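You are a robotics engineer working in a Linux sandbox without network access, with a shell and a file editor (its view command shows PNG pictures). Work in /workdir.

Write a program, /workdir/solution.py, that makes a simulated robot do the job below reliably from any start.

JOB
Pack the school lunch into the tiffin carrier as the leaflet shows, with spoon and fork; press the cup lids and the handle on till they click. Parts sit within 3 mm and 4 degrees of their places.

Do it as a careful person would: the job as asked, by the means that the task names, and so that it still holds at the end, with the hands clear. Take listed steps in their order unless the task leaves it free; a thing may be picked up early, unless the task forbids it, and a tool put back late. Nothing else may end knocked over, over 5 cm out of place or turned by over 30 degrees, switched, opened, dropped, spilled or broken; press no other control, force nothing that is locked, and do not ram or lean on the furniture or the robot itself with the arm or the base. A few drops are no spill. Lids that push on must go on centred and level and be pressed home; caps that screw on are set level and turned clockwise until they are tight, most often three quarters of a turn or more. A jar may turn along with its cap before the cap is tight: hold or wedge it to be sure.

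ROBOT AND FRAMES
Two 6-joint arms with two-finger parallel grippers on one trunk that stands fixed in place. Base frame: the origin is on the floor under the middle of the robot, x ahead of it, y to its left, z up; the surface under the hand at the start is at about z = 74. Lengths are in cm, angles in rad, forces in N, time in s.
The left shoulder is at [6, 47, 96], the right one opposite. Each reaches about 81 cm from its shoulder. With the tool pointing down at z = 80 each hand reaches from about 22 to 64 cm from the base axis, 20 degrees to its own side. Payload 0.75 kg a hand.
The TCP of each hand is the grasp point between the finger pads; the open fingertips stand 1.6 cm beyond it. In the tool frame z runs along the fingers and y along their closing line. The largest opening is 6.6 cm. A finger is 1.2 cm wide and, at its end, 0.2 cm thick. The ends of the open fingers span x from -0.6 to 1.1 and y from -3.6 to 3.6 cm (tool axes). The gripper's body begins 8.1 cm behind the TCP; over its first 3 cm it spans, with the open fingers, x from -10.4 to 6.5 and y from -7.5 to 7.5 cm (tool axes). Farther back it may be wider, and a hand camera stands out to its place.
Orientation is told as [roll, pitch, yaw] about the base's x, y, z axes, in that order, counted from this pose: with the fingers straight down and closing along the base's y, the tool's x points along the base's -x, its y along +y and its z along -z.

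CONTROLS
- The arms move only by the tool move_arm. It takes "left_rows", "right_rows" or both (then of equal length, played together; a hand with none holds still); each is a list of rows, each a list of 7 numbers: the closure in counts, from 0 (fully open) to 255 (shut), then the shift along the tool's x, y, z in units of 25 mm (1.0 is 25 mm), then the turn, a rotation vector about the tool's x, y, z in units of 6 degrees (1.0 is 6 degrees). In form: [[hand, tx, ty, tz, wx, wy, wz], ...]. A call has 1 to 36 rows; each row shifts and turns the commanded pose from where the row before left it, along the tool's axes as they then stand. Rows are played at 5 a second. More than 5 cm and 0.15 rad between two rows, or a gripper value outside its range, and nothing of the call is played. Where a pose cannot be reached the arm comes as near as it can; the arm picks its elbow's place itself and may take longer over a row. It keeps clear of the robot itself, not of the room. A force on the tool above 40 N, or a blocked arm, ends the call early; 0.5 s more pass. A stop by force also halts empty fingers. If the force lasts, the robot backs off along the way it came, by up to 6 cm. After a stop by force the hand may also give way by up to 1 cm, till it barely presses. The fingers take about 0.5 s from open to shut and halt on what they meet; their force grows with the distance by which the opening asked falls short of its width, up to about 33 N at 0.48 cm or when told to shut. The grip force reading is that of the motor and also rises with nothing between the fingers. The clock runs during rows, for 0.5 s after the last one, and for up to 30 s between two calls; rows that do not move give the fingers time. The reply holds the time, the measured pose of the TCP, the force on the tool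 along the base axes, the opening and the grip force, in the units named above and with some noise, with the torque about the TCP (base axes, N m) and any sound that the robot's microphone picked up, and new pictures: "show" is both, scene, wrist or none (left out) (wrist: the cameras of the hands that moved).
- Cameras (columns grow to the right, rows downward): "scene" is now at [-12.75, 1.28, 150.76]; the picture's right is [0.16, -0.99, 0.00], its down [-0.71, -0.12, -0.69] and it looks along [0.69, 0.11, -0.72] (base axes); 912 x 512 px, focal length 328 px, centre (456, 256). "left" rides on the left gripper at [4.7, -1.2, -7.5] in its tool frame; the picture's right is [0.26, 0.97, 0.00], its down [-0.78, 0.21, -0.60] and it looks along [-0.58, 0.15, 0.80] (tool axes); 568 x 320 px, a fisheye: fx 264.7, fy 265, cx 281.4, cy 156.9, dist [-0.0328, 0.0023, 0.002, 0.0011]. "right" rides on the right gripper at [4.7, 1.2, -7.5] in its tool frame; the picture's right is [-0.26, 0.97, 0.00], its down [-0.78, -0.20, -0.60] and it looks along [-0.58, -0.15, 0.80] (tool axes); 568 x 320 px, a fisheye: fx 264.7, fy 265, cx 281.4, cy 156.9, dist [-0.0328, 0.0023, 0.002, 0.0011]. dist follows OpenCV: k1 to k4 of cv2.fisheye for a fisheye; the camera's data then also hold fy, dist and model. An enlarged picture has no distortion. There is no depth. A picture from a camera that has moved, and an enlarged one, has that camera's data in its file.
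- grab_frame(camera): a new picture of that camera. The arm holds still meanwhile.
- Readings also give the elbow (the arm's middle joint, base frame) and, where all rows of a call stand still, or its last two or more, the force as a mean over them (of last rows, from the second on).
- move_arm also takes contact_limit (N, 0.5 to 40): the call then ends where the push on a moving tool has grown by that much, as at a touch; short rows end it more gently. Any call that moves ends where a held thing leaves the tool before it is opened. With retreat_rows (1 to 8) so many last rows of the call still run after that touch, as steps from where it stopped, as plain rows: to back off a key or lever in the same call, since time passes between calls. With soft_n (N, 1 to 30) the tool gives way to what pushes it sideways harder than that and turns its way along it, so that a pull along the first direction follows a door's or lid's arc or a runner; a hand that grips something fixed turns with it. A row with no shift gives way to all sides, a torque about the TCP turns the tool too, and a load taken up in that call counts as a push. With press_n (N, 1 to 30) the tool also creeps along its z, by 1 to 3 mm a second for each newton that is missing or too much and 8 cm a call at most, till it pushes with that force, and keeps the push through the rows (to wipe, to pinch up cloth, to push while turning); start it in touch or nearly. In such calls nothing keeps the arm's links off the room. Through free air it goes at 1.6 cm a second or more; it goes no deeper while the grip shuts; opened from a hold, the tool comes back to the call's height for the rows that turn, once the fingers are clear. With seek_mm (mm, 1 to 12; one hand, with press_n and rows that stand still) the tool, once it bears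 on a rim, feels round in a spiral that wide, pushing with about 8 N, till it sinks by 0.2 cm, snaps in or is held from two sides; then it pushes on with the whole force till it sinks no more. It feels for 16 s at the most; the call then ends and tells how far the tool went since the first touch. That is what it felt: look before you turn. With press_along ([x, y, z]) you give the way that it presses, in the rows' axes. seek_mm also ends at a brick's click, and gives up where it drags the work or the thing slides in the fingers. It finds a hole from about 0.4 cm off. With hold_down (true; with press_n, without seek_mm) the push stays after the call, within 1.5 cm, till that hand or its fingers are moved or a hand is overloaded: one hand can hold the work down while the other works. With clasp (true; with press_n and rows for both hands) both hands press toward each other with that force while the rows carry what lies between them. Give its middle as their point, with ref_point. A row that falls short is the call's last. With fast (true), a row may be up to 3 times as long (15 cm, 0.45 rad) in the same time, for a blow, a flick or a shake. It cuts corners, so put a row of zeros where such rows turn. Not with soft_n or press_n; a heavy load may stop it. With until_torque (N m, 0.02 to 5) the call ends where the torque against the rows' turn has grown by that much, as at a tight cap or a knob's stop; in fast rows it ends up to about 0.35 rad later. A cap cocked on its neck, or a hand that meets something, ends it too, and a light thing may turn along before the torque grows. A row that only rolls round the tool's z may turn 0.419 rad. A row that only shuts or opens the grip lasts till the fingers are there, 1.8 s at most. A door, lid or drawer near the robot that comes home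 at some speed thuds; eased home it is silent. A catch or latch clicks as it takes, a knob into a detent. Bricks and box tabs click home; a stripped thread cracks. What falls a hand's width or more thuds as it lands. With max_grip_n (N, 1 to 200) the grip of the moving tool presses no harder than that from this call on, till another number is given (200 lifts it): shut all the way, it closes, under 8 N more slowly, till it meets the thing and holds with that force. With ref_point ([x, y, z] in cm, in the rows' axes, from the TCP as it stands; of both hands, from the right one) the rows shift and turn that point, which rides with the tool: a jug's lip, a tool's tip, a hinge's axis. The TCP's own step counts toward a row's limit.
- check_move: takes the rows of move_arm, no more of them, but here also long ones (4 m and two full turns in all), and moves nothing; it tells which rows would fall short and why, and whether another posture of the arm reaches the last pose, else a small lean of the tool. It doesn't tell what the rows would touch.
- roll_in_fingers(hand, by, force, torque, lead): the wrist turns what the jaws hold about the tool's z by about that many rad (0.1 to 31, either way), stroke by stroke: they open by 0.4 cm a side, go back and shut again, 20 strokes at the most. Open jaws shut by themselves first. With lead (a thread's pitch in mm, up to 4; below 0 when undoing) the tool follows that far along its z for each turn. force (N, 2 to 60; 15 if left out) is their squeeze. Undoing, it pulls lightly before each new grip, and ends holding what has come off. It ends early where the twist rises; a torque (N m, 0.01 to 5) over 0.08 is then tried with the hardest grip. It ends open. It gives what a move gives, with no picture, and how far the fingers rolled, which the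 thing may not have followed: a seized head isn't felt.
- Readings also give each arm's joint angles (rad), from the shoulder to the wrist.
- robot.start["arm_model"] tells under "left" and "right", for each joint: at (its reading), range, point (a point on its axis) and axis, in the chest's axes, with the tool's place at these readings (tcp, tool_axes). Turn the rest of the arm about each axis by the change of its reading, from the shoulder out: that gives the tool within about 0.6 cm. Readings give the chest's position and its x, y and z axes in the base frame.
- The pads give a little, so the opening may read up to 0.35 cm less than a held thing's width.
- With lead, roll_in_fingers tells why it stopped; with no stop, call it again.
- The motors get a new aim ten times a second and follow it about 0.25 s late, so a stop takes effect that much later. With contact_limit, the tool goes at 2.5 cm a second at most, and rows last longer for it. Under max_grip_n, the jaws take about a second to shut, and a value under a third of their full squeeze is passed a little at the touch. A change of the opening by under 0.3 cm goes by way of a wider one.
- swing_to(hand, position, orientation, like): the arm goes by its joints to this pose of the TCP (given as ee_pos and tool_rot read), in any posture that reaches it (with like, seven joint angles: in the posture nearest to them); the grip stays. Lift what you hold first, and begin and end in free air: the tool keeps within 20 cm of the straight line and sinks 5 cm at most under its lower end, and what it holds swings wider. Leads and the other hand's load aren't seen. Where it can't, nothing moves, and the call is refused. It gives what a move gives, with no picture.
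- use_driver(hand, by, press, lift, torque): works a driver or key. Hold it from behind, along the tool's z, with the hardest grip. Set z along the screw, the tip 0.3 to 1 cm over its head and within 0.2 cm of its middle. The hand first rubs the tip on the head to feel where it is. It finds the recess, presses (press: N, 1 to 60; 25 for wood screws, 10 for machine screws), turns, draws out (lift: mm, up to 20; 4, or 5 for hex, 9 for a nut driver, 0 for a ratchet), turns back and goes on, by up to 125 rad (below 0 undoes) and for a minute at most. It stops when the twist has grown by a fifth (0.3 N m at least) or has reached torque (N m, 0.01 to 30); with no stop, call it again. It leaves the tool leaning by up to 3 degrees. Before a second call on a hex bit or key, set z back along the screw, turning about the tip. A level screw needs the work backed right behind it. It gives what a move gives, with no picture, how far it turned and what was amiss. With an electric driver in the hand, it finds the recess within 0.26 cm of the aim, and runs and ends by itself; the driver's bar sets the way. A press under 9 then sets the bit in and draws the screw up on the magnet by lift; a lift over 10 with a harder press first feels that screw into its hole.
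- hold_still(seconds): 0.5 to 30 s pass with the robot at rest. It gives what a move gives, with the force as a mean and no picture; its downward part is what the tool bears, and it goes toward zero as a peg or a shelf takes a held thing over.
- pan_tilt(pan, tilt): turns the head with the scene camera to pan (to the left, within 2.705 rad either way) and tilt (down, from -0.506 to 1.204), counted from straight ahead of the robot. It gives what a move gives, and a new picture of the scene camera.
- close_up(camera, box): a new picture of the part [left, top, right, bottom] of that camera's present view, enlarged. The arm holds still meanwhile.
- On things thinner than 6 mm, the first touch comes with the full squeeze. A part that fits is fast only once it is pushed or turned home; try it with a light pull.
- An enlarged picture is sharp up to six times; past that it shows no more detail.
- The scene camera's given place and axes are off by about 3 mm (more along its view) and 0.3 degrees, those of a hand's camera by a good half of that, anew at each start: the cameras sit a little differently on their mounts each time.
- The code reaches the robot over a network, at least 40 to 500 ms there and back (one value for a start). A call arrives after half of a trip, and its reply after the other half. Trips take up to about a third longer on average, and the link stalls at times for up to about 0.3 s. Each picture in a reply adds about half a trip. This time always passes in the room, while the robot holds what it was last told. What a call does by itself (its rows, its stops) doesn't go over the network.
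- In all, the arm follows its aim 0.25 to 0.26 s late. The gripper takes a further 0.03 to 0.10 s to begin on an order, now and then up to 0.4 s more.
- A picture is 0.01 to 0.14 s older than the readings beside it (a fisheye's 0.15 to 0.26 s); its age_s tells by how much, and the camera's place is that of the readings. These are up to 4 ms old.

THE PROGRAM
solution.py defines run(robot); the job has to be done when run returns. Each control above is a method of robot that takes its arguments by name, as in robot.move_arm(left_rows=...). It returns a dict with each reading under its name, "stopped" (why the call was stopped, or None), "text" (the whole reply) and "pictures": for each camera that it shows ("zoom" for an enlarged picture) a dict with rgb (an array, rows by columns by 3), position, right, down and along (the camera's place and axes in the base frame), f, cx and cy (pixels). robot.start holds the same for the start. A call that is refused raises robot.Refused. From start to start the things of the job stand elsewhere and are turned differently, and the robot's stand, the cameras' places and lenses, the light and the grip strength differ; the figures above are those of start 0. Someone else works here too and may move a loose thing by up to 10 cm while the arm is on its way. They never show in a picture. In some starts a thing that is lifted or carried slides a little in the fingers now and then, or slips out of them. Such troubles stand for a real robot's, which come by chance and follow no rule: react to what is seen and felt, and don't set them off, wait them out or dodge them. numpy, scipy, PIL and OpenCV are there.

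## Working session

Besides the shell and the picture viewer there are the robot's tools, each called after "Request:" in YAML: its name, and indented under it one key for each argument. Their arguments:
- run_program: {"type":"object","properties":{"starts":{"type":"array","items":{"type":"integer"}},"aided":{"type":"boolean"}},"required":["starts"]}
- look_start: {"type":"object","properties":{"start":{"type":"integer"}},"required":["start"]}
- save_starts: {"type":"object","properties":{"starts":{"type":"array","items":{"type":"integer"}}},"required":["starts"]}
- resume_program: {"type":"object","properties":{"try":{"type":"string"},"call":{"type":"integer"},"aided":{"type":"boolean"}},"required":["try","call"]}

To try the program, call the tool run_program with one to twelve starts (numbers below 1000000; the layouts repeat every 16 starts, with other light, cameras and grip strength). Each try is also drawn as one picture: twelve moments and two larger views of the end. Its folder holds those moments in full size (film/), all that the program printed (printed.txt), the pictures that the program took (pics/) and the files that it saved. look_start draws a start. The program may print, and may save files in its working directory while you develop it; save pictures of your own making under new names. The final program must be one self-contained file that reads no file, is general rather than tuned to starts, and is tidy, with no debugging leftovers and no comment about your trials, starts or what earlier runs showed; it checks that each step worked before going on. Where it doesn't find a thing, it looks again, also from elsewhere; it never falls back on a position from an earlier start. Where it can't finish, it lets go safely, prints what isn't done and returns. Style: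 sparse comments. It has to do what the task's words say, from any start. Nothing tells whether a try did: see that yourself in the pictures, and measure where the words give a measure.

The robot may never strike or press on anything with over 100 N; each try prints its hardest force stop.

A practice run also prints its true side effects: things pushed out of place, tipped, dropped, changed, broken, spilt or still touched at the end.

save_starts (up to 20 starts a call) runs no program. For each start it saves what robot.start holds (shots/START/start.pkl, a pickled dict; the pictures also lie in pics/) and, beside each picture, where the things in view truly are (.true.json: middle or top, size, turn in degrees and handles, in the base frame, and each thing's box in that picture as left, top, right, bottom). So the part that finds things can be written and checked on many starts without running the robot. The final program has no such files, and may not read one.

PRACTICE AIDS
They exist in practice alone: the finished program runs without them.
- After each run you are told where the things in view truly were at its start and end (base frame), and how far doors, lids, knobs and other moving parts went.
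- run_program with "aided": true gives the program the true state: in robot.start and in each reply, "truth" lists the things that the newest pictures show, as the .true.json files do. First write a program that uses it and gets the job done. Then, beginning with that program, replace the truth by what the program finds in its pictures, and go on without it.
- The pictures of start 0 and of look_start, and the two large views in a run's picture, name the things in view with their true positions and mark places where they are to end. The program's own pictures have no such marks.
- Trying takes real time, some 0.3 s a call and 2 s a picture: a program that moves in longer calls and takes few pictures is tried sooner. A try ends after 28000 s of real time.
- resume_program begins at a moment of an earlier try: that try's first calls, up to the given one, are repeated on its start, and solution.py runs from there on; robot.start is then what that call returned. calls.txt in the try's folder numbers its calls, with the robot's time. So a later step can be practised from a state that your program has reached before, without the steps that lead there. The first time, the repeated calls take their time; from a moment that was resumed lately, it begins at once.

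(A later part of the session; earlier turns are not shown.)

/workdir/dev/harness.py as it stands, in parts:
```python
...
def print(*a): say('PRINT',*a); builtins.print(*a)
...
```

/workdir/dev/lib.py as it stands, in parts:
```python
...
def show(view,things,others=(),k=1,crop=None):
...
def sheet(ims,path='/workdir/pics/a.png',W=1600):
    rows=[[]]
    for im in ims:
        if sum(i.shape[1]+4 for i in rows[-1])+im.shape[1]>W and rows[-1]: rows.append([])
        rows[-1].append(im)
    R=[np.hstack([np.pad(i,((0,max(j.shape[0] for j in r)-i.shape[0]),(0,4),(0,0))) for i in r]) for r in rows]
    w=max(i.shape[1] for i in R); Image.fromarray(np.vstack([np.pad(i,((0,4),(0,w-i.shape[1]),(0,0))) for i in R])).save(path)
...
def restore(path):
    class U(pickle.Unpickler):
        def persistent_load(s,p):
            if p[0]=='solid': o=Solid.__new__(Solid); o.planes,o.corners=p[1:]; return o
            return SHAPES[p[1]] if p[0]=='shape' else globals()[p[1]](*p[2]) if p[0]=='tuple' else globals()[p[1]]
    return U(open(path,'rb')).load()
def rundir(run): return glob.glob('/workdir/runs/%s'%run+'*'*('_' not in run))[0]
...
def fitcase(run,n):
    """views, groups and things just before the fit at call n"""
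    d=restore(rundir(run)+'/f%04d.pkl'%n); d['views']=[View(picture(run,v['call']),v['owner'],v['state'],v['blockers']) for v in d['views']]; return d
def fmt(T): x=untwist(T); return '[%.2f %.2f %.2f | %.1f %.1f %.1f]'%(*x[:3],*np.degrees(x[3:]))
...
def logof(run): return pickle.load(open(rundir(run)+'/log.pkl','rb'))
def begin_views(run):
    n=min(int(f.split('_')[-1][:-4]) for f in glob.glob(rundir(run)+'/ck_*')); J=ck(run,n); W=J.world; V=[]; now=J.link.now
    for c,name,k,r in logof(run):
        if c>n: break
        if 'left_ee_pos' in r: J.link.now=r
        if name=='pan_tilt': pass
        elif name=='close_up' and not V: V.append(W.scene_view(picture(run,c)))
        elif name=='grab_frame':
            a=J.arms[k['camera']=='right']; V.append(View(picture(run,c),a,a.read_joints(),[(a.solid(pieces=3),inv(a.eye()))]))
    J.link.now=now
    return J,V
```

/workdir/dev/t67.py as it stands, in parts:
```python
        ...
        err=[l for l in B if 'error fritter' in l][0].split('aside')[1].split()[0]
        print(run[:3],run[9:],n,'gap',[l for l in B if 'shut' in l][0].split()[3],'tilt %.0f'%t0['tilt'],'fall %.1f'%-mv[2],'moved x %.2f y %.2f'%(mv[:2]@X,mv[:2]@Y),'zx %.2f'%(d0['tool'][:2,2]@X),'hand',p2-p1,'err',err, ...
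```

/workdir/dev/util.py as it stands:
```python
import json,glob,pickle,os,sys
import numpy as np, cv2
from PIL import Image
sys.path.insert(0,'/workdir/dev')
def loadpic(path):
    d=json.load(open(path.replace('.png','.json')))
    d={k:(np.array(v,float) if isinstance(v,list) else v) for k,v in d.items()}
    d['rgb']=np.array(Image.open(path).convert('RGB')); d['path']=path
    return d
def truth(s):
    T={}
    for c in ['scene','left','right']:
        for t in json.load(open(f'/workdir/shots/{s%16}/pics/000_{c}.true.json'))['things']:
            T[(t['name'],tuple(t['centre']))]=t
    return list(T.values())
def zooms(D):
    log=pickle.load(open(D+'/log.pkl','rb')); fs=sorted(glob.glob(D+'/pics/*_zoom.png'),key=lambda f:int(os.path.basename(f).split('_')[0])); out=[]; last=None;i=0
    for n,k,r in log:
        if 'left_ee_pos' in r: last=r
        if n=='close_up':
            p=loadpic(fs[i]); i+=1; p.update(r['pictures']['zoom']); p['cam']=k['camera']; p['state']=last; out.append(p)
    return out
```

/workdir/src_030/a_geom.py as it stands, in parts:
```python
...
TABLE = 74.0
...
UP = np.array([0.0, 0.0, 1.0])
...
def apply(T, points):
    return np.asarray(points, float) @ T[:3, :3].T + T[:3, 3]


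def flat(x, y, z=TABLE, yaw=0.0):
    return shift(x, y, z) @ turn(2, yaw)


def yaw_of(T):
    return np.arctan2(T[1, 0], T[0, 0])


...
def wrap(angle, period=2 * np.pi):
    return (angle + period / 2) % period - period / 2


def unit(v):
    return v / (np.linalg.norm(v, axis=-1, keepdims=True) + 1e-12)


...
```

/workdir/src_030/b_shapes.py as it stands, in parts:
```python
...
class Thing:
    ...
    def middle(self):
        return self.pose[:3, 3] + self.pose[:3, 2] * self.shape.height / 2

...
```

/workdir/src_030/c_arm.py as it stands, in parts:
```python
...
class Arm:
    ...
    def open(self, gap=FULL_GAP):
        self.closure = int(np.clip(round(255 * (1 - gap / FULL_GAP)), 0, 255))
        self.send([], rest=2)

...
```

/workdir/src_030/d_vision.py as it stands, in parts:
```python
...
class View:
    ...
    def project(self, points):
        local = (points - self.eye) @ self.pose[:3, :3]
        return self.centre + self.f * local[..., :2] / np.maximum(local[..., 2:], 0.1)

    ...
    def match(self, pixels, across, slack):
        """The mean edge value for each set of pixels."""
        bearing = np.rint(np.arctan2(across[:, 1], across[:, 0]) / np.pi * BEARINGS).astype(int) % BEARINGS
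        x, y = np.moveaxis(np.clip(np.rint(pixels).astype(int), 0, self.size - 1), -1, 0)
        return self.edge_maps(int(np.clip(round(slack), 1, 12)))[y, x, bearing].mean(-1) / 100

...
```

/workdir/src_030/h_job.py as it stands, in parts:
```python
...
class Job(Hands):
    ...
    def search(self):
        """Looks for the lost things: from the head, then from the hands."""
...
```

```bash
cd /workdir/runs; grep -E "calib" 030_start78/log.txt; grep -B9 -A2 -E "PLACED (noodle|plain|divided) tin|PLACED lid" 030_start78/log.txt | grep -v CHECKP | cut -c1-250
```

```text
  27   93.7 calib left [ 0.79  0.11  0.16 -3.41 -2.22  1.29] [-0.64 -0.18  0.33] [ 0.12 -0.05 -0.6 ]
  27   93.7 calib right [-1.33  0.23 -0.46  3.96  0.93 -1.28] [ 0.26 -0.3   0.19] [-0.04  0.1  -0.35]
  48  167.7   settle True 0 [0.07 -0.06 0.04 | -0.0 -0.1 0.1]
  48  167.7   settle True 0 [0.07 -0.06 -0.21 | -0.0 -0.1 0.1]
  50  167.7   fit f0050 cam [0.03 0.02 0.02 | -0.0 0.1 0.0] noodle tin 0.76/186 [-0.02 0.05 -0.00 | -0.1 0.1 0.0] frame 0.85/217 [-0.00 -0.01 0.00 | 0.0 -0.0 0.0]
  56  176.2   settle True 6 [-0.03 0.04 0.04 | 0.2 -0.1 -0.0]
  57  178.2   move z5.2 [-0.04 0.05 -0.23 | 0.1 0.3 -0.0] F [-3.8, 2.3, 2.2]
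  57  178.2   lower True (0, 0)
  59  181.6   move z8.4 [0.07 0.07 -0.01 | 0.0 0.0 -0.0] F [-0.2, -1.0, -4.4]
  61  181.6   fit f0061 cam [-0.05 -0.09 0.05 | 0.1 -0.0 0.0] frame 0.79/202 [-0.01 0.02 0.00 | -0.0 0.0 0.4] noodle tin 0.72/246 [0.05 0.05 -0.04 | 0.8 0.5 -0.0]
  61  181.6   error noodle tin [ 0.07  0.01 -0.04] aside 0.09 h -0.04 lean 1.0 yaw 0.0
  61  181.6 PLACED noodle tin True try 1
  61  181.6 TRUTH frame [52.9, 22.5, 83.8] yaw -90.0 tilt 0.0 mine [53.1  22.82] -89.6 | noodle tin [0.1 0. ] z[0.4 6. ] yaw 73 tilt 0
--
 130  334.8   settle True 1 [-0.10 0.03 -0.19 | 0.3 -0.1 0.2]
 132  334.8   fit f0132 cam [-0.03 0.12 -0.11 | 0.0 -0.1 -0.0] plain tin 0.72/193 [-0.03 -0.08 -0.07 | -0.4 0.5 0.1] frame 0.78/241 [0.04 0.00 -0.00 | 0.0 0.0 -0.0] noodle tin 0.60/163 [0.03 0.05 -0.00 | 0.0 0.0 -0.0]
 136  341.2   settle True 4 [0.07 0.00 0.10 | -0.2 -0.2 -0.2]
 137  343.2   move z10.5 [-0.03 0.11 -0.39 | 0.1 0.3 0.0] F [-1.4, 0.3, 6.6]
 139  345.6   settle True 2 [0.05 0.01 0.08 | -0.3 -0.3 -0.0]
 139  345.6   lower True (0, 0)
 141  349.1   move z14.3 [-0.04 0.02 -0.22 | 0.3 0.5 -0.0] F [2.1, -1.4, -4.2]
 143  349.1   fit f0143 cam [-0.09 -0.08 0.14 | 0.1 -0.1 0.0] frame 0.79/319 [0.01 0.04 0.00 | 0.0 0.0 0.2] noodle tin 0.63/141 [0.06 -0.03 -0.00 | 0.0 0.0 -0.0] plain tin 0.84/273 [0.06 -0.09 0.06 | 0.8 0.1 0.0]
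 143  349.1   error plain tin [ 0.06 -0.09  0.06] aside 0.14 h 0.06 lean 0.8 yaw 0.0
 143  349.1 PLACED plain tin True try 1
 143  349.1 TRUTH frame [52.9, 22.5, 83.8] yaw -90.0 tilt 0.0 mine [53.11 22.77] -89.5 | plain tin [0.1 0. ] z[ 5.4 11. ] yaw -53 tilt 0 | egg [ 0.2 -2.4] z[3.2 5.1] yaw 1 tilt 0 | egg [0.1 2.7] z[3.2 5.1] yaw 0 tilt 0 | noodle tin [0.1 0.1] z[0.4 6.
--
 355  770.0   settle True 0 [-0.03 -0.12 0.04 | -0.1 -0.1 -0.1]
 357  770.0   fit f0357 cam [0.09 -0.04 -0.10 | -0.2 0.1 0.1] divided tin 0.64/272 [0.06 0.05 -0.11 | 0.1 0.8 -0.0] frame 0.84/267 [-0.01 -0.05 0.00 | -0.0 0.0 0.4] plain tin 0.71/153 [0.04 -0.02 -0.00 | 0.0 0.0 -0.0]
 359  774.1   settle True 2 [-0.02 0.00 0.05 | -0.2 -0.3 0.1]
 360  776.1   move z15.3 [-0.07 -0.05 -0.28 | -0.0 0.0 -0.0] F [-1.3, 0.8, 6.6]
 363  779.6   settle True 3 [-0.04 0.02 -0.13 | 0.4 0.0 -0.3]
 363  779.6   lower True (0, 0)
 365  783.4   move z19.1 [-0.01 0.04 -0.10 | 0.0 -0.1 -0.3] F [0.6, -0.7, -4.6]
 367  783.4   fit f0367 cam [0.05 -0.08 0.11 | 0.0 0.0 -0.0] frame 0.83/336 [-0.01 0.01 -0.00 | 0.0 0.0 0.1] plain tin 0.69/159 [-0.06 -0.05 0.00 | 0.0 -0.0 0.0] divided tin 0.69/436 [0.06 0.19 -0.02 | 0.7 -0.8 0.7]
 367  783.4   error divided tin [-0.16  0.07 -0.02] aside 0.13 h -0.02 lean 1.1 yaw 0.6
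 367  783.4 PLACED divided tin True try 1
 367  783.4 TRUTH frame [52.9, 22.5, 83.8] yaw -90.0 tilt 0.0 mine [53.12 22.78] -89.6 | divided tin [-0.1  0. ] z[10.4 16. ] yaw -180 tilt 0 | plain tin [0.  0.1] z[ 5.4 11. ] yaw -54 tilt 0 | stew cup [-2.7  0. ] z[6.2 9.3] yaw -177 tilt 0 | sauce 
--
 501 1102.9   settle True 0 [-0.06 0.11 0.14 | 0.2 0.0 0.2]
 503 1102.9   fit f0503 cam [0.00 0.06 -0.01 | 0.1 0.1 -0.0] lid 0.77/133 [0.05 0.03 -0.12 | 0.1 -0.2 -0.1] frame 0.83/228 [0.00 0.00 -0.00 | 0.0 -0.0 0.1] divided tin 0.86/65 [0.01 0.03 -0.00 | -0.0 -0.0 0.1]
 507 1109.0   settle True 4 [-0.05 -0.02 -0.10 | 0.3 0.7 -0.2]
 508 1111.2   move z18.4 [-0.25 0.06 -0.49 | 0.2 0.9 0.1] F [-2.6, 0.6, 7.0]
 511 1114.9   settle True 3 [0.02 -0.04 -0.04 | 0.2 -0.4 -0.1]
 511 1114.9   lower True (0, 0)
 513 1118.6   move z21.3 [-0.21 -0.07 -0.25 | -0.1 0.3 -0.0] F [6.4, -3.5, -2.2]
 515 1118.6   fit f0515 cam [0.03 -0.06 -0.02 | 0.1 0.0 -0.1] frame 0.78/340 [0.00 -0.01 -0.00 | 0.0 -0.0 0.0] divided tin 0.83/69 [0.14 -0.04 0.00 | -0.0 -0.0 0.2] lid 0.70/173 [-0.00 -0.09 0.05 | -0.7 -0.3 -0.0]
 515 1118.6   error lid [0.04 0.03 0.05] aside 0.04 h 0.05 lean 0.8 yaw 0.0
 515 1118.6 PLACED lid True try 1
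 515 1118.6 TRUTH frame [52.9, 22.5, 83.8] yaw -90.0 tilt 0.0 mine [53.11 22.77] -89.5 | lid [0.  0.3] z[15.4 18.2] yaw -138 tilt 0 | divided tin [0.  0.3] z[10.4 16. ] yaw -178 tilt 0 | fritter [ 2.2 -2. ] z[11.2 14.1] yaw 178 tilt 0 | fritter [2.1 
```

```bash
cd /workdir; grep -E "TRUTH" runs/030_start78/log.txt | awk '$1>=367' | cut -c1-260 | sed 's/TRUTH.*mine//' ; grep -E "PUT fritter|TAKE left fritter" runs/030_start78/log.txt | cut -c1-100; cd dev; cat > t110.py <<'EOF'
from lib import *
run=sys.argv[1]; ims=[]
for n in map(int,sys.argv[2:]):
    d=fitcase(run,n); v=d['views'][0]; g=[g for g in d['groups'] if g.things[0].kind=='fritter'][0]; t=g.things[0]
    c=v.project(t.middle()); im=show(v,[t],d['things'],k=2); x,y=(c*2).astype(int); im=np.pad(im,((200,200),(200,200),(0,0)))[y:y+400,x:x+400].copy()
    cv2.putText(im,str(n),(5,20),0,.6,(255,255,0),2); ims.append(im)
sheet(ims)
EOF
python3 t110.py 030_start79 351 357 360 365 371 381 397 404 407 424
```

```text
 367  783.4  [53.12 22.78] -89.6 | divided tin [-0.1  0. ] z[10.4 16. ] yaw -180 tilt 0 | plain tin [0.  0.1] z[ 5.4 11. ] yaw -54 tilt 0 | stew cup [-2.7  0. ] z[6.2 9.3] yaw -177 tilt 0 | sauce cup [2.7 0
 393  855.9  [53.12 22.78] -89.5 | divided tin [-0.1  0. ] z[10.4 16. ] yaw -180 tilt 0 | fritter [2.1 2.3] z[11.2 14.1] yaw 146 tilt 0 | plain tin [0.  0.1] z[ 5.4 11. ] yaw -54 tilt 0 | stew cup [-2.7  0.
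 424  937.3  [53.14 22.78] -89.4 | divided tin [-0.1  0. ] z[10.4 16. ] yaw -180 tilt 0 | fritter [2.1 2.3] z[11.2 14.1] yaw 146 tilt 0 | fritter [-2.3  2.2] z[11.2 14.1] yaw -59 tilt 0 | plain tin [0.  0.1
 452 1008.8  [53.12 22.78] -89.6 | divided tin [-0.1  0.2] z[10.4 16. ] yaw -178 tilt 0 | fritter [ 2.1 -2.1] z[11.2 14.1] yaw 178 tilt 0 | fritter [2.1 2.5] z[11.2 14.1] yaw 147 tilt 0 | fritter [-2.3  2.3
 478 1060.6  [53.12 22.78] -89.6 | divided tin [-0.1  0.2] z[10.4 16. ] yaw -178 tilt 0 | fritter [ 2.1 -2.1] z[11.2 14.1] yaw 178 tilt 0 | fritter [2.1 2.5] z[11.2 14.1] yaw 147 tilt 0 | fritter [-2.3  2.3
 515 1118.6  [53.11 22.77] -89.5 | lid [0.  0.3] z[15.4 18.2] yaw -138 tilt 0 | divided tin [0.  0.3] z[10.4 16. ] yaw -178 tilt 0 | fritter [ 2.2 -2. ] z[11.2 14.1] yaw 178 tilt 0 | fritter [2.1 2.6] z[11.
 550 1173.5  [53.16 22.78] -89.5 | handle [0. 0.] z[18.3 23.1] yaw 0 tilt 0 | lid [0.  0.3] z[15.4 18.2] yaw -138 tilt 0 | divided tin [0.  0.3] z[10.4 16. ] yaw -178 tilt 0 | fritter [ 2.2 -2. ] z[11.2 14.
 594 1243.0  [53.13 22.78] -89.6 | handle [0. 0.] z[18.3 23.1] yaw 0 tilt 0 | lid [0.  0.3] z[15.4 18.2] yaw -138 tilt 0 | spoon [-7.4  0.1] z[ 8.5 21.5] yaw -180 tilt 1 | divided tin [0.  0.3] z[10.4 16. ]
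 635 1307.0  [53.14 22.79] -89.3 | handle [0. 0.] z[18.3 23.1] yaw 0 tilt 0 | lid [0.  0.3] z[15.4 18.2] yaw -138 tilt 0 | spoon [-7.4  0.1] z[ 8.5 21.5] yaw -180 tilt 1 | fork [ 7.7 -0.2] z[ 8.5 21.6] yaw 
 637 1312.9  [53.14 22.79] -89.3 | handle [0. 0.] z[18.3 23.1] yaw 0 tilt 0 | lid [0.  0.3] z[15.4 18.2] yaw -138 tilt 0 | spoon [-7.4  0.1] z[ 8.5 21.5] yaw -180 tilt 1 | fork [ 7.7 -0.2] z[ 8.5 21.6] yaw 
 367  783.4 TAKE left fritter [28.6  38.72 74.  ] lean 22 w 3.4/5.2
 381  835.0 PUT fritter [55.32 20.7  85.2 ] way 4.19 () 1.0
 393  855.9 TAKE left fritter [38.95 29.02 74.  ] lean 15 w 3.4/5.2
 407  908.2 PUT fritter [55.28 25.   85.2 ] way 4.71 () 1.0
 424  937.3 TAKE left fritter [41.31 53.72 74.38] lean 15 w 3.4/5.2
 437  984.4 PUT fritter [50.9  20.62 85.2 ] way 2.44 () 1.2
 452 1008.8 TAKE left fritter [45.35 60.57 73.99] lean 15 w 3.4/5.2
 465 1040.4 PUT fritter [50.9  24.96 85.2 ] way 1.57 () 1.5
```

View /workdir/pics/a.png

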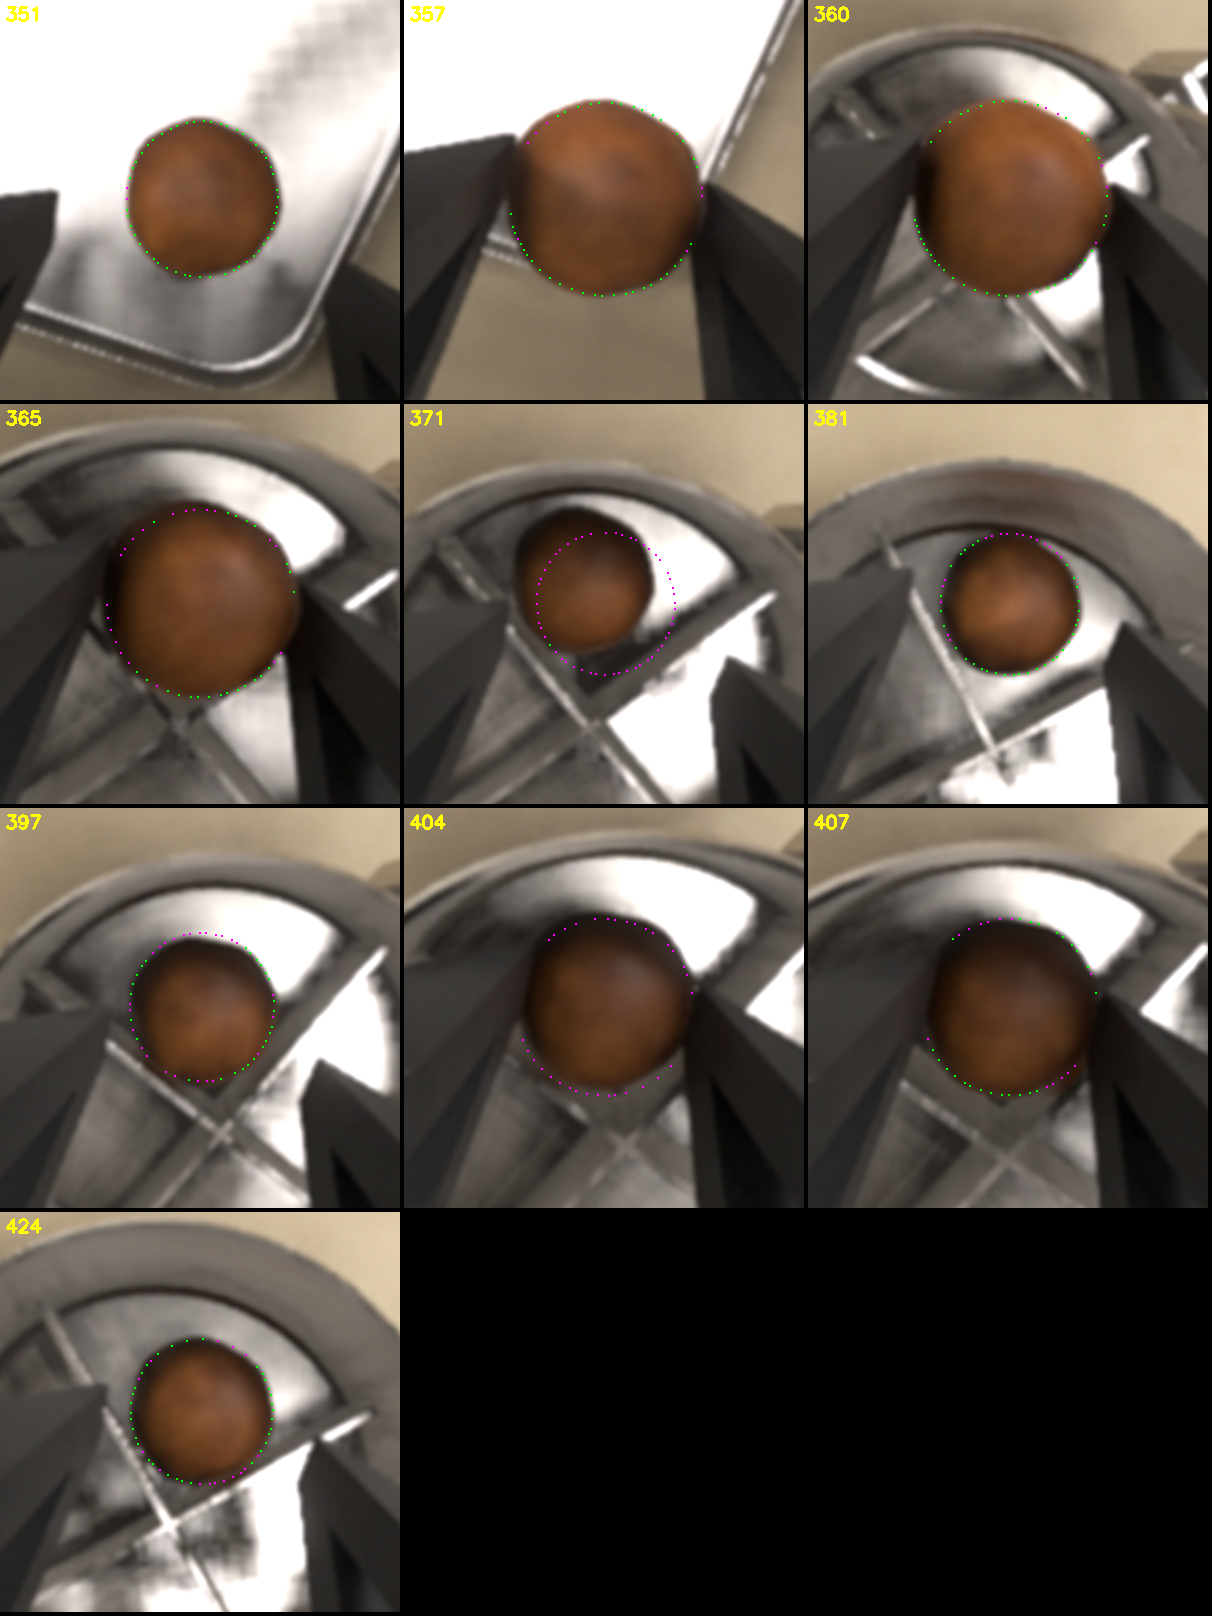

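```bash
cd /workdir/dev; export OMP_NUM_THREADS=1 OPENBLAS_NUM_THREADS=1; cat > t111.py <<'EOF'
# every fritter put in the tin: hold, drop, error after, and how the tin moved
from lib import *
import re
for run in sys.argv[1:]:
    L=open(rundir(run)+'/log.txt').read().splitlines(); cur=None; tin=None; out=[]
    for l in L:
        s=l[12:]
        if s.startswith('TAKE'):
            m=re.match(r'TAKE left fritter \[(.*?)\] lean (\d+) w (\S+)/',s)
            cur=m and dict(n=int(l[:4]),z=float(m.group(1).split()[2]),lean=int(m.group(2)),w=float(m.group(3)),fits=[])
        if s.startswith('TRUTH'):
            m=re.search(r'divided tin \[(.*?)\] z\[10.4 16. \] yaw (\S+)',s); new=m and np.r_[np.array(m.group(1).split(),float),float(m.group(2))]
            if cur and (cur['z']>80 or cur.get('drop') is not None) and m and tin is not None:
                d=new-tin; d[2]=wrap(d[2],90)
                print(run,cur['n'],'IN ' if cur['z']>80 else '   ','lean',cur['lean'],'w',cur['w'],'gap',cur.get('gap'),'yaw',cur.get('yaw'),'drop',cur.get('drop'),'slid',np.sum(cur['fits'],0) if cur['fits'] else '','err',cur.get('err'),'%.2f'%np.hypot(*cur['err'][:2]) if 'err' in cur else cur.get('why'),'tin %s'%d if np.abs(d*[1,1,.1]).max()>.11 else '')
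            if m: tin=new
            cur=None
        if not cur: continue
        if s.startswith('  shut'): cur['gap']=float(s.split()[1])
        if s.startswith('PRINT'): cur['why']=s[20:60]
        m=re.match(r'PUT fritter \[(.*?)\] way (\S+) \(\) (\S+)',s)
        if m and float(m.group(1).split()[2])>80: cur['yaw'],cur['drop']=float(m.group(2)),float(m.group(3))
        m=re.match(r'  fit \S+ cam \[.*?\] fritter \S+ \[(.*?)\|',s)
        if m and 'drop' in cur: cur['fits'].append(np.array(m.group(1).split(),float))
        if s.startswith('  error fritter') and 'err' not in cur: cur['err']=np.array(re.search(r'\[(.*?)\]',s).group(1).split(),float)[:2]
EOF
python3 t111.py $(ls ../runs | grep -E '^0(27|28|29|30)_') | sed 's/_start/_/' > /tmp/fr.txt; wc -l /tmp/fr.txt; grep -E " IN " /tmp/fr.txt; echo; grep -v " IN " /tmp/fr.txt | awk '{for(i=1;i<=NF;i++) if($i=="drop") d=$(i+1); print}' | python3 -c "
import sys,re,numpy as np
R=[]
for l in sys.stdin:
    m=re.search(r'lean (\d+).*drop (\S+) slid \[(.*?)\] err \[(.*?)\] (\S+)',l)
    if not m: print(l,end=''); continue
    e=float(m.group(5)); R.append((int(m.group(1)),float(m.group(2)),e,'tin' in l))
    if e>.22 or 'tin' in l: print(l,end='')
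R=np.array(R)
for d in np.unique(R[:,1]): k=R[:,1]==d; print(d,k.sum(),R[k,2].mean().round(2),np.median(R[k,2]),(R[k,2]>.28).sum(),R[k,3].sum())
"
```

```text
124 /tmp/fr.txt
027_33 383 IN  lean 30 w 3.2 gap 2.95 yaw -2.44 drop 0.2 slid [-0.01 -0.06  0.07] err [-0.03  0.11] 0.11 
027_34 501 IN  lean 11 w 3.1 gap 2.85 yaw 1.57 drop 0.0 slid [ 0.05 -0.02  0.01] err [-0.01 -0.04] 0.04 
027_40 502 IN  lean 18 w 3.2 gap 3.02 yaw -0.52 drop 0.0 slid [0.   0.01 0.04] err [-0.07  0.06] 0.09 
029_73 379 IN  lean 30 w 3.3 gap 2.94 yaw -2.62 drop 0.2 slid [ 0.03  0.05 -0.04] err [-0.04 -0.02] 0.04 
030_79 375 IN  lean 30 w 3.2 gap 2.92 yaw None drop None slid  err None the left arm was stopped: stopped in row tin [-0.1  0.1  3. ]
030_79 391 IN  lean 15 w 3.1 gap 2.97 yaw -2.63 drop 0.2 slid [0.23 0.01 0.04] err [-0.24 -0.13] 0.27 
030_79 418 IN  lean 25 w 3.2 gap 2.8 yaw None drop None slid  err None the left arm was stopped: stopped in row tin [ 0.  -0.2  0. ]
030_79 433 IN  lean 20 w 3.1 gap None yaw None drop None slid  err None the fingers met something at the fritter 
030_79 446 IN  lean 20 w 3.2 gap None yaw None drop None slid  err None the fingers met something at the fritter 
030_79 459 IN  lean 25 w 3.2 gap 2.97 yaw None drop None slid  err None the fritter is not in the fingers. 
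030_79 479 IN  lean 20 w 3.2 gap None yaw None drop None slid  err None the fingers met something at the fritter 
030_79 493 IN  lean 25 w 3.3 gap 3.22 yaw -2.61 drop 0.0 slid [-0.06 -0.09  0.28] err [0.   0.02] 0.02 
030_79 554 IN  lean 25 w 3.2 gap 3.11 yaw -0.34 drop 0.0 slid [ 0.18 -0.01 -0.07] err [ 0.02 -0.02] 0.03 
030_79 629 IN  lean 25 w 3.2 gap 2.96 yaw 2.44 drop 0.0 slid  err None the left arm was stopped: stopped in row tin [ 0.  0. -2.]
030_79 648 IN  lean 20 w 3.2 gap 2.67 yaw None drop None slid  err None the left arm was stopped: stopped in row 
030_79 664 IN  lean 20 w 3.2 gap 3.45 yaw 1.92 drop 0.6 slid [ 0.35 -0.25  1.52] err None the fritter is not in the fingers. tin [ 0.1 -0.2 -2. ]
030_79 685 IN  lean 25 w 3.2 gap 3.18 yaw 1.97 drop 0.2 slid  err None the left arm was stopped: stopped in row 
030_79 703 IN  lean 25 w 3.1 gap 2.93 yaw 1.97 drop 0.0 slid  err None the left arm was stopped: stopped in row tin [-0.1  0.2  0. ]
030_79 725 IN  lean 20 w 3.2 gap 3.71 yaw None drop None slid  err None the fritter is not between the fingers. tin [ 0.  -0.2 -1. ]
030_79 740 IN  lean 20 w 3.2 gap None yaw None drop None slid  err None the fingers met something at the fritter tin [0.1 0.2 0. ]
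030_79 754 IN  lean 20 w 3.1 gap 3.36 yaw 1.96 drop 0.0 slid  err None the left arm was stopped: stopped in row tin [ 0.2  0.  -4. ]

027_33 350     lean 15 w 3.4 gap 3.42 yaw 3.84 drop 1.0 slid [-0.73  0.5   0.33] err [0.73 0.01] 0.73 
027_34 474     lean 8 w 3.4 gap 3.39 yaw 1.57 drop 1.2 slid [ 0.06 -0.08  0.32] err None a straight move is out of reach. 
027_40 447     lean 15 w 3.4 gap 3.39 yaw 5.76 drop 1.0 slid [0.04 0.27 0.24] err [0.19 0.22] 0.29 
029_68 405     lean 15 w 3.4 gap 3.39 yaw 3.84 drop 1.0 slid [-0.33 -0.15  0.29] err [0.   0.23] 0.23 
029_73 344     lean 15 w 3.4 gap 3.41 yaw 3.67 drop 1.2 slid [-0.38 -0.36  0.41] err [-0.01  0.53] 0.53 
029_73 454     lean 15 w 3.4 gap 3.43 yaw 3.67 drop 1.8 slid [-0.08  0.01  0.17] err [0.07 0.12] 0.14 tin [-0.11 -0.2   1.  ]
029_75 344     lean 18 w 3.4 gap 3.42 yaw 4.01 drop 1.2 slid [-0.31 -0.16  0.44] err [0.06 0.22] 0.23 
030_78 424     lean 15 w 3.4 gap 3.41 yaw 2.44 drop 1.2 slid [-0.02 -0.05  0.01] err [-0.06 -0.05] 0.08 tin [0.  0.2 2. ]
030_79 344     lean 15 w 3.4 gap 3.37 yaw 3.67 drop 1.0 slid [-0.55 -0.7   0.44] err [-0.13  0.77] 0.78 
030_79 596     lean 15 w 3.4 gap 3.41 yaw 2.44 drop 1.0 slid [-0.07  0.25  0.09] err [-0.17 -0.23] 0.29 
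0.8 4 0.09 0.065 0 0.0
1.0 37 0.15 0.09 4 0.0
1.2 51 0.1 0.08 1 1.0
1.5 8 0.08 0.07 0 0.0
1.8 2 0.07 0.07 0 1.0
```

```bash
cd /workdir/dev; export OMP_NUM_THREADS=1 OPENBLAS_NUM_THREADS=1; cat > t112.py <<'EOF'
# held fritter over the tin: believed (before each fit) against true place, both relative to the frame
from lib import *
import re
def rel(d):
    T=d['truth']; F=[t for t in T if 'frame' in t['name']]
    if not F: return
    F=F[0]; mine=[t for t in d['things'] if t.kind=='frame'][0]; y0=yaw_of(mine.pose); y=y0+wrap(np.radians(F['yaw'])-y0,np.pi); Q=inv(flat(*F['centre'][:2],TABLE,y))
    g=[g for g in d['groups'] if g.things[0].kind=='fritter']
    if not g: return
    t=g[0].things[0]; b=apply(inv(mine.pose),t.middle())
    c=[(np.linalg.norm(apply(Q,x['centre'])-b),i) for i,x in enumerate(T) if 'fritter' in x['name']]
    if not c: return
    x=T[min(c)[1]]; return b,apply(Q,x['centre']),x['tilt'],x['yaw']
if __name__=='__main__':
  for a in sys.argv[1:]:
    run,n0,n1=a.split(':'); print(run)
    for f in sorted(glob.glob(rundir(run)+'/f*.pkl')):
        n=int(f[-8:-4])
        if int(n0)<=n<=int(n1):
            r=rel(restore(f))
            if r: print('  ',n,'believed',r[0],'true',r[1],'diff',r[1]-r[0],'tilt',r[2],'yaw',r[3])
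EOF
python3 t112.py 030_start79:350:376 027_start33:355:383 029_start73:350:379 029_start75:350:372 030_start79:600:630 030_start78:370:394
```

```text
030_start79
   351 believed [-30.37 -13.72   1.8 ] true [-30.3 -13.4   1.8] diff [0.07 0.32 0.  ] tilt 0 yaw 100.0
   357 believed [-30.53 -13.55   8.6 ] true [-30.4 -13.4   8.5] diff [ 0.13  0.15 -0.1 ] tilt 0 yaw 100.0
   360 believed [ 2.33  2.14 18.23] true [ 2.4  2.1 18.1] diff [ 0.07 -0.04 -0.13] tilt 0 yaw -140.0
   365 believed [ 2.14  2.15 14.23] true [ 2.1  2.2 14.4] diff [-0.04  0.05  0.17] tilt 0 yaw -139.0
   371 believed [ 2.19  2.23 12.65] true [ 2.1  3.  12.6] diff [-0.09  0.77 -0.05] tilt 0 yaw -135.0
   375 believed [ 2.04  3.02 12.65] true [ 2.1  3.  12.6] diff [ 0.06 -0.02 -0.05] tilt 0 yaw -135.0
027_start33
   357 believed [-24.93  -2.79   1.44] true [-24.8  -2.8   1.4] diff [ 0.13 -0.01 -0.04] tilt 0 yaw 129.0
   365 believed [-25.03  -2.88   7.89] true [-24.8  -2.9   7.9] diff [ 0.23 -0.02  0.01] tilt 1 yaw 129.0
   368 believed [ 2.28  2.17 18.28] true [ 2.2  2.1 18.1] diff [-0.08 -0.07 -0.18] tilt 1 yaw -101.0
   373 believed [ 2.19  2.16 14.33] true [ 2.2  2.2 14.5] diff [0.01 0.04 0.17] tilt 1 yaw -101.0
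   379 believed [ 2.2   2.19 12.65] true [ 2.9  2.2 12.6] diff [ 0.7   0.01 -0.05] tilt 0 yaw -101.0
   383 believed [ 2.93  2.21 12.65] true [ 2.9  2.2 12.6] diff [-0.03 -0.01 -0.05] tilt 0 yaw -101.0
029_start73
   351 believed [-29.09 -14.11   1.78] true [-28.81 -14.     1.8 ] diff [0.29 0.1  0.02] tilt 0 yaw -130.0
   360 believed [-29.06 -14.22   8.16] true [-28.81 -14.1    8.1 ] diff [ 0.25  0.12 -0.06] tilt 1 yaw -130.0
   363 believed [ 2.2   2.14 18.1 ] true [ 2.08  2.33 17.9 ] diff [-0.12  0.19 -0.2 ] tilt 1 yaw -7.0
   369 believed [ 2.18  2.33 14.55] true [ 2.08  2.33 14.7 ] diff [-0.1  -0.    0.15] tilt 1 yaw -8.0
   375 believed [ 2.16  2.2  12.65] true [ 2.09  2.63 12.6 ] diff [-0.07  0.43 -0.05] tilt 0 yaw -7.0
   379 believed [ 2.14  2.75 12.65] true [ 2.09  2.63 12.6 ] diff [-0.05 -0.12 -0.05] tilt 0 yaw -7.0
029_start75
   351 believed [-20.59 -16.58   1.83] true [-20.44 -16.52   1.8 ] diff [ 0.16  0.06 -0.03] tilt 0 yaw -158.0
   357 believed [-20.65 -16.66   8.41] true [-20.43 -16.62   8.4 ] diff [ 0.22  0.04 -0.01] tilt 1 yaw -158.0
   360 believed [ 2.32  2.34 18.11] true [ 2.42  2.39 17.9 ] diff [ 0.1   0.05 -0.21] tilt 1 yaw -19.0
   365 believed [ 2.11  2.44 14.68] true [ 2.11  2.48 14.8 ] diff [0.01 0.04 0.12] tilt 0 yaw -19.0
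   371 believed [ 2.14  2.31 12.65] true [ 2.21  2.48 12.6 ] diff [ 0.07  0.17 -0.05] tilt 0 yaw -19.0
030_start79
   600 believed [-39.3  -18.91   1.45] true [-39.4 -18.4   1.4] diff [-0.1   0.51 -0.05] tilt 0 yaw -10.0
   603 believed [-22.    -2.74   1.4 ] true [-22.   -2.6   1.4] diff [ 0.    0.14 -0.  ] tilt 0 yaw -39.0
   613 believed [-21.95  -2.46   8.24] true [-21.8  -2.4   8.3] diff [0.15 0.06 0.06] tilt 1 yaw -39.0
   616 believed [ 2.37 -1.93 18.2 ] true [ 2.3 -2.  18.1] diff [-0.07 -0.07 -0.1 ] tilt 4 yaw 12.0
   620 believed [ 2.19 -2.22 14.28] true [ 2.1 -2.2 14.3] diff [-0.09  0.02  0.02] tilt 5 yaw 12.0
   625 believed [ 2.23 -2.18 12.65] true [ 2.  -2.4 12.6] diff [-0.23 -0.22 -0.05] tilt 0 yaw 12.0
   629 believed [ 2.08 -2.39 12.65] true [ 2.  -2.4 12.6] diff [-0.08 -0.01 -0.05] tilt 0 yaw 12.0
030_start78
   371 believed [-37.87  -7.43   1.44] true [-37.7  -7.5   1.4] diff [ 0.17 -0.07 -0.04] tilt 0 yaw -146.0
   374 believed [-16.09 -24.33   1.4 ] true [-16.  -24.2   1.4] diff [ 0.09  0.13 -0.  ] tilt 0 yaw -94.0
   381 believed [-16.04 -24.11   8.05] true [-16.  -23.8   8.1] diff [0.04 0.31 0.05] tilt 0 yaw -94.0
   384 believed [ 1.86  2.56 18.66] true [ 1.9  2.6 18.6] diff [ 0.04  0.04 -0.06] tilt 1 yaw 56.0
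   388 believed [ 2.16  2.21 14.36] true [ 2.1  2.3 14.5] diff [-0.06  0.09  0.14] tilt 1 yaw 56.0
   393 believed [ 2.1   2.21 12.65] true [ 2.1  2.3 12.6] diff [-0.    0.09 -0.05] tilt 0 yaw 56.0
```

```bash
cd /workdir/dev; export OMP_NUM_THREADS=1 OPENBLAS_NUM_THREADS=1; cat > t113.py <<'EOF'
# release of each fritter: tool axes in the frame, room of the fingers, hand shift on opening, true jump
from lib import *
from t112 import rel
import re
rows=[]
for run in sys.argv[1:]:
    L=open(rundir(run)+'/log.txt').read().splitlines(); log={e[0]:e for e in logof(run)}; cur=None; fs=sorted(int(f[-8:-4]) for f in glob.glob(rundir(run)+'/f*.pkl'))
    for l in L:
        s=l[12:]
        if s.startswith('TAKE'): m=re.match(r'TAKE left fritter \[(.*?)\] lean (\d+) w (\S+)/',s); cur=m and float(m.group(1).split()[2])<80 and dict(lean=int(m.group(2)))
        if not cur: continue
        m=re.match(r'PUT fritter \[(.*?)\] way (\S+) \(\) (\S+)',s)
        if m and float(m.group(1).split()[2])>80: cur['drop']=float(m.group(3))
        if s.startswith('  lower True') and 'drop' in cur:
            n=int(l[:4]); a=max(f for f in fs if f<=n); b=min(f for f in fs if f>n)
            A=restore(rundir(run)+'/f%04d.pkl'%a); B=restore(rundir(run)+'/f%04d.pkl'%b); ra,rb=rel(A),rel(B)
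            if not ra or not rb: continue
            F=[t for t in A['things'] if t.kind=='frame'][0].pose; T=inv(F)@A['tool']; held=inv(A['tool'])@[g for g in A['groups'] if g.things[0].kind=='fritter'][0].things[0].pose
            k=max(i for i in range(n-5,n+1) if 'left_ee_pos' in log[i][3]); r0,r1,r2=log[k][3],log[n+1][3],log[n+2][3]
            jump=(rb[1]-rb[0])[:2]; y=unit(T[:2,1]); f=np.array([y[1],-y[0]]); f*=np.sign(f@T[:2,2])
            rows.append((np.hypot(*jump),'%s %d at %s lean %d drop %.1f heading %4.0f roll %3.0f held %s gap %.2f>%.2f F %.1f shift %s dt %.1f tilt %d jump %s fwd/side %s'%(run,n,np.sign(ra[0][:2]),cur['lean'],cur['drop'],np.degrees(np.arctan2(f[1],f[0])),np.degrees(np.arcsin(T[2,1])),apply(held,UP*1.45),r0['left_finger_gap'],r1['left_finger_gap'],r0['left_finger_force'],np.subtract(r1['left_ee_pos'],r0['left_ee_pos']),r1['t']-r0['t'],ra[2],jump,np.array([jump@f,jump@y]))))
            cur=None
rows.sort(reverse=True)
for r in rows[:14]+rows[14::7]: print(r[1].replace('_start','_'))
EOF
python3 t113.py $(ls ../runs | grep -E '^0(27|28|29|30)_')
```

```text
030_79 367 at [1. 1.] lean 15 drop 1.0 heading   41 roll  -0 held [-0.03  0.06  1.53] gap 3.37>3.90 F 8.0 shift [-0.02  0.11 -0.01] dt 1.6 tilt 0 jump [-0.09  0.77] fwd/side [ 0.43 -0.64]
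027_33 375 at [1. 1.] lean 15 drop 1.0 heading   41 roll  -0 held [0.2  0.05 1.66] gap 3.42>3.98 F 6.4 shift [-0.01  0.   -0.01] dt 1.6 tilt 1 jump [0.7  0.01] fwd/side [0.54 0.45]
029_73 371 at [1. 1.] lean 15 drop 1.2 heading   41 roll  -0 held [0.12 0.05 1.72] gap 3.34>3.87 F 7.4 shift [-0.01  0.    0.  ] dt 1.3 tilt 1 jump [-0.07  0.43] fwd/side [ 0.23 -0.37]
027_40 466 at [-1.  1.] lean 15 drop 1.0 heading  140 roll   0 held [ 0.12 -0.01  1.47] gap 3.40>3.99 F 5.3 shift [-0.02  0.   -0.13] dt 1.1 tilt 5 jump [0.29 0.22] fwd/side [-0.08  0.36]
030_79 621 at [ 1. -1.] lean 15 drop 1.0 heading  -37 roll   0 held [ 0.27 -0.05  1.81] gap 3.31>3.81 F 5.4 shift [-0.03  0.02 -0.1 ] dt 1.0 tilt 5 jump [-0.23 -0.22] fwd/side [-0.05  0.32]
029_74 375 at [1. 1.] lean 22 drop 1.2 heading   40 roll  -0 held [ 0.24 -0.02  1.27] gap 3.38>3.98 F 8.2 shift [-0.06  0.04 -0.14] dt 1.0 tilt 0 jump [ 0.22 -0.12] fwd/side [0.09 0.24]
030_76 379 at [-1.  1.] lean 15 drop 1.2 heading  141 roll  -0 held [ 0.12 -0.07  1.76] gap 3.34>3.87 F 6.8 shift [ 0.03 -0.02 -0.01] dt 1.2 tilt 3 jump [0.11 0.22] fwd/side [0.06 0.24]
028_50 354 at [1. 1.] lean 15 drop 1.2 heading   39 roll  -0 held [0.05 0.   1.43] gap 3.38>3.91 F 5.5 shift [-0.02 -0.06  0.  ] dt 1.1 tilt 0 jump [0.22 0.11] fwd/side [0.24 0.06]
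030_91 454 at [1. 1.] lean 15 drop 1.0 heading   40 roll   0 held [0.03 0.03 1.74] gap 3.39>3.93 F 6.5 shift [-0.03  0.07  0.01] dt 1.3 tilt 3 jump [ 0.19 -0.14] fwd/side [0.05 0.23]
029_67 451 at [-1.  1.] lean 15 drop 1.2 heading  140 roll  -0 held [ 0.27 -0.    1.73] gap 3.39>3.99 F 7.1 shift [-0.05  0.02  0.01] dt 1.2 tilt 3 jump [0.1  0.21] fwd/side [0.05 0.22]
030_79 546 at [-1.  1.] lean 15 drop 0.8 heading  153 roll  -0 held [ 0.31 -0.05  1.85] gap 3.35>3.96 F 7.2 shift [0.05 0.08 0.07] dt 1.4 tilt 1 jump [-0.21 -0.01] fwd/side [ 0.19 -0.1 ]
029_75 423 at [-1.  1.] lean 15 drop 1.0 heading  141 roll  -1 held [ 0.15 -0.01  1.62] gap 3.39>3.91 F 6.7 shift [ 0.01 -0.02 -0.03] dt 1.2 tilt 1 jump [-0.07 -0.18] fwd/side [-0.06 -0.18]
029_75 367 at [1. 1.] lean 18 drop 1.2 heading   42 roll  -0 held [0.21 0.02 1.66] gap 3.38>3.90 F 7.9 shift [-0.03  0.05  0.01] dt 1.1 tilt 0 jump [0.07 0.17] fwd/side [ 0.17 -0.08]
030_85 417 at [-1.  1.] lean 8 drop 1.0 heading  150 roll  -0 held [ 0.08 -0.05  1.6 ] gap 3.38>3.90 F 6.1 shift [-0.08  0.07 -0.16] dt 1.2 tilt 1 jump [ 0.16 -0.09] fwd/side [-0.18  0.01]
030_81 354 at [1. 1.] lean 15 drop 1.2 heading   41 roll  -0 held [0.27 0.01 1.77] gap 3.38>3.98 F 5.5 shift [-0.07 -0.01  0.12] dt 1.4 tilt 1 jump [0.04 0.17] fwd/side [ 0.14 -0.1 ]
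028_49 428 at [ 1. -1.] lean 15 drop 1.0 heading  -39 roll   0 held [0.15 0.01 1.32] gap 3.42>4.02 F 5.2 shift [-0.09  0.04  0.01] dt 1.5 tilt 0 jump [-0.14 -0.06] fwd/side [-0.07  0.14]
028_53 396 at [-1.  1.] lean 8 drop 1.2 heading  151 roll   0 held [ 0.35 -0.04  1.74] gap 3.31>3.80 F 6.0 shift [0.02 0.01 0.04] dt 1.3 tilt 0 jump [ 0.07 -0.11] fwd/side [-0.12 -0.07]
029_74 455 at [ 1. -1.] lean 15 drop 1.2 heading  -41 roll   0 held [ 0.24 -0.02  1.29] gap 3.39>3.88 F 5.8 shift [-0.01  0.01 -0.02] dt 1.1 tilt 1 jump [-0.06  0.09] fwd/side [-0.11 -0.03]
027_35 418 at [ 1. -1.] lean 15 drop 1.0 heading  -40 roll   0 held [ 0.18 -0.03  1.14] gap 3.38>3.98 F 8.3 shift [ 0.   -0.03  0.1 ] dt 1.6 tilt 1 jump [-0.1   0.02] fwd/side [-0.09  0.05]
030_78 389 at [1. 1.] lean 22 drop 1.0 heading   50 roll  -0 held [0.15 0.02 1.57] gap 3.39>3.88 F 7.1 shift [-0.06 -0.01 -0.16] dt 1.3 tilt 1 jump [-0.    0.09] fwd/side [ 0.06 -0.06]
029_67 418 at [1. 1.] lean 15 drop 1.2 heading   21 roll   0 held [0.4  0.02 1.69] gap 3.38>3.87 F 7.2 shift [ 0.04 -0.04 -0.22] dt 1.3 tilt 0 jump [ 0.06 -0.06] fwd/side [0.04 0.07]
027_45 331 at [1. 1.] lean 15 drop 1.2 heading   30 roll  -1 held [-0.08 -0.11  1.41] gap 3.38>3.92 F 6.6 shift [-0.04  0.02 -0.01] dt 2.1 tilt 0 jump [-0.02 -0.07] fwd/side [-0.06  0.05]
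030_85 444 at [ 1. -1.] lean 15 drop 1.2 heading  -40 roll  -0 held [0.15 0.02 1.51] gap 3.40>3.99 F 7.3 shift [0.02 0.05 0.02] dt 1.0 tilt 1 jump [ 0.07 -0.01] fwd/side [ 0.06 -0.03]
027_34 447 at [ 1. -1.] lean 15 drop 1.2 heading  -31 roll  -0 held [0.06 0.01 1.16] gap 3.39>3.91 F 7.1 shift [-0.02 -0.03 -0.01] dt 1.1 tilt 0 jump [-0.06  0.  ] fwd/side [-0.05  0.03]
027_34 421 at [-1.  1.] lean 15 drop 1.2 heading  140 roll   0 held [ 0.07 -0.01  1.63] gap 3.38>3.90 F 6.5 shift [-0.03  0.02 -0.12] dt 1.3 tilt 1 jump [-0.02 -0.04] fwd/side [-0.01 -0.04]
029_74 481 at [-1. -1.] lean 15 drop 0.8 heading -141 roll   1 held [ 0.12 -0.    1.88] gap 3.23>3.73 F 6.6 shift [ 0.   -0.02 -0.04] dt 1.2 tilt 1 jump [-0.03  0.01] fwd/side [0.01 0.03]
027_45 430 at [-1. -1.] lean 22 drop 1.2 heading -130 roll   1 held [0.41 0.01 1.38] gap 3.38>3.91 F 5.9 shift [-0.03  0.01  0.01] dt 1.6 tilt 1 jump [ 0.02 -0.01] fwd/side [-0.   -0.02]
```

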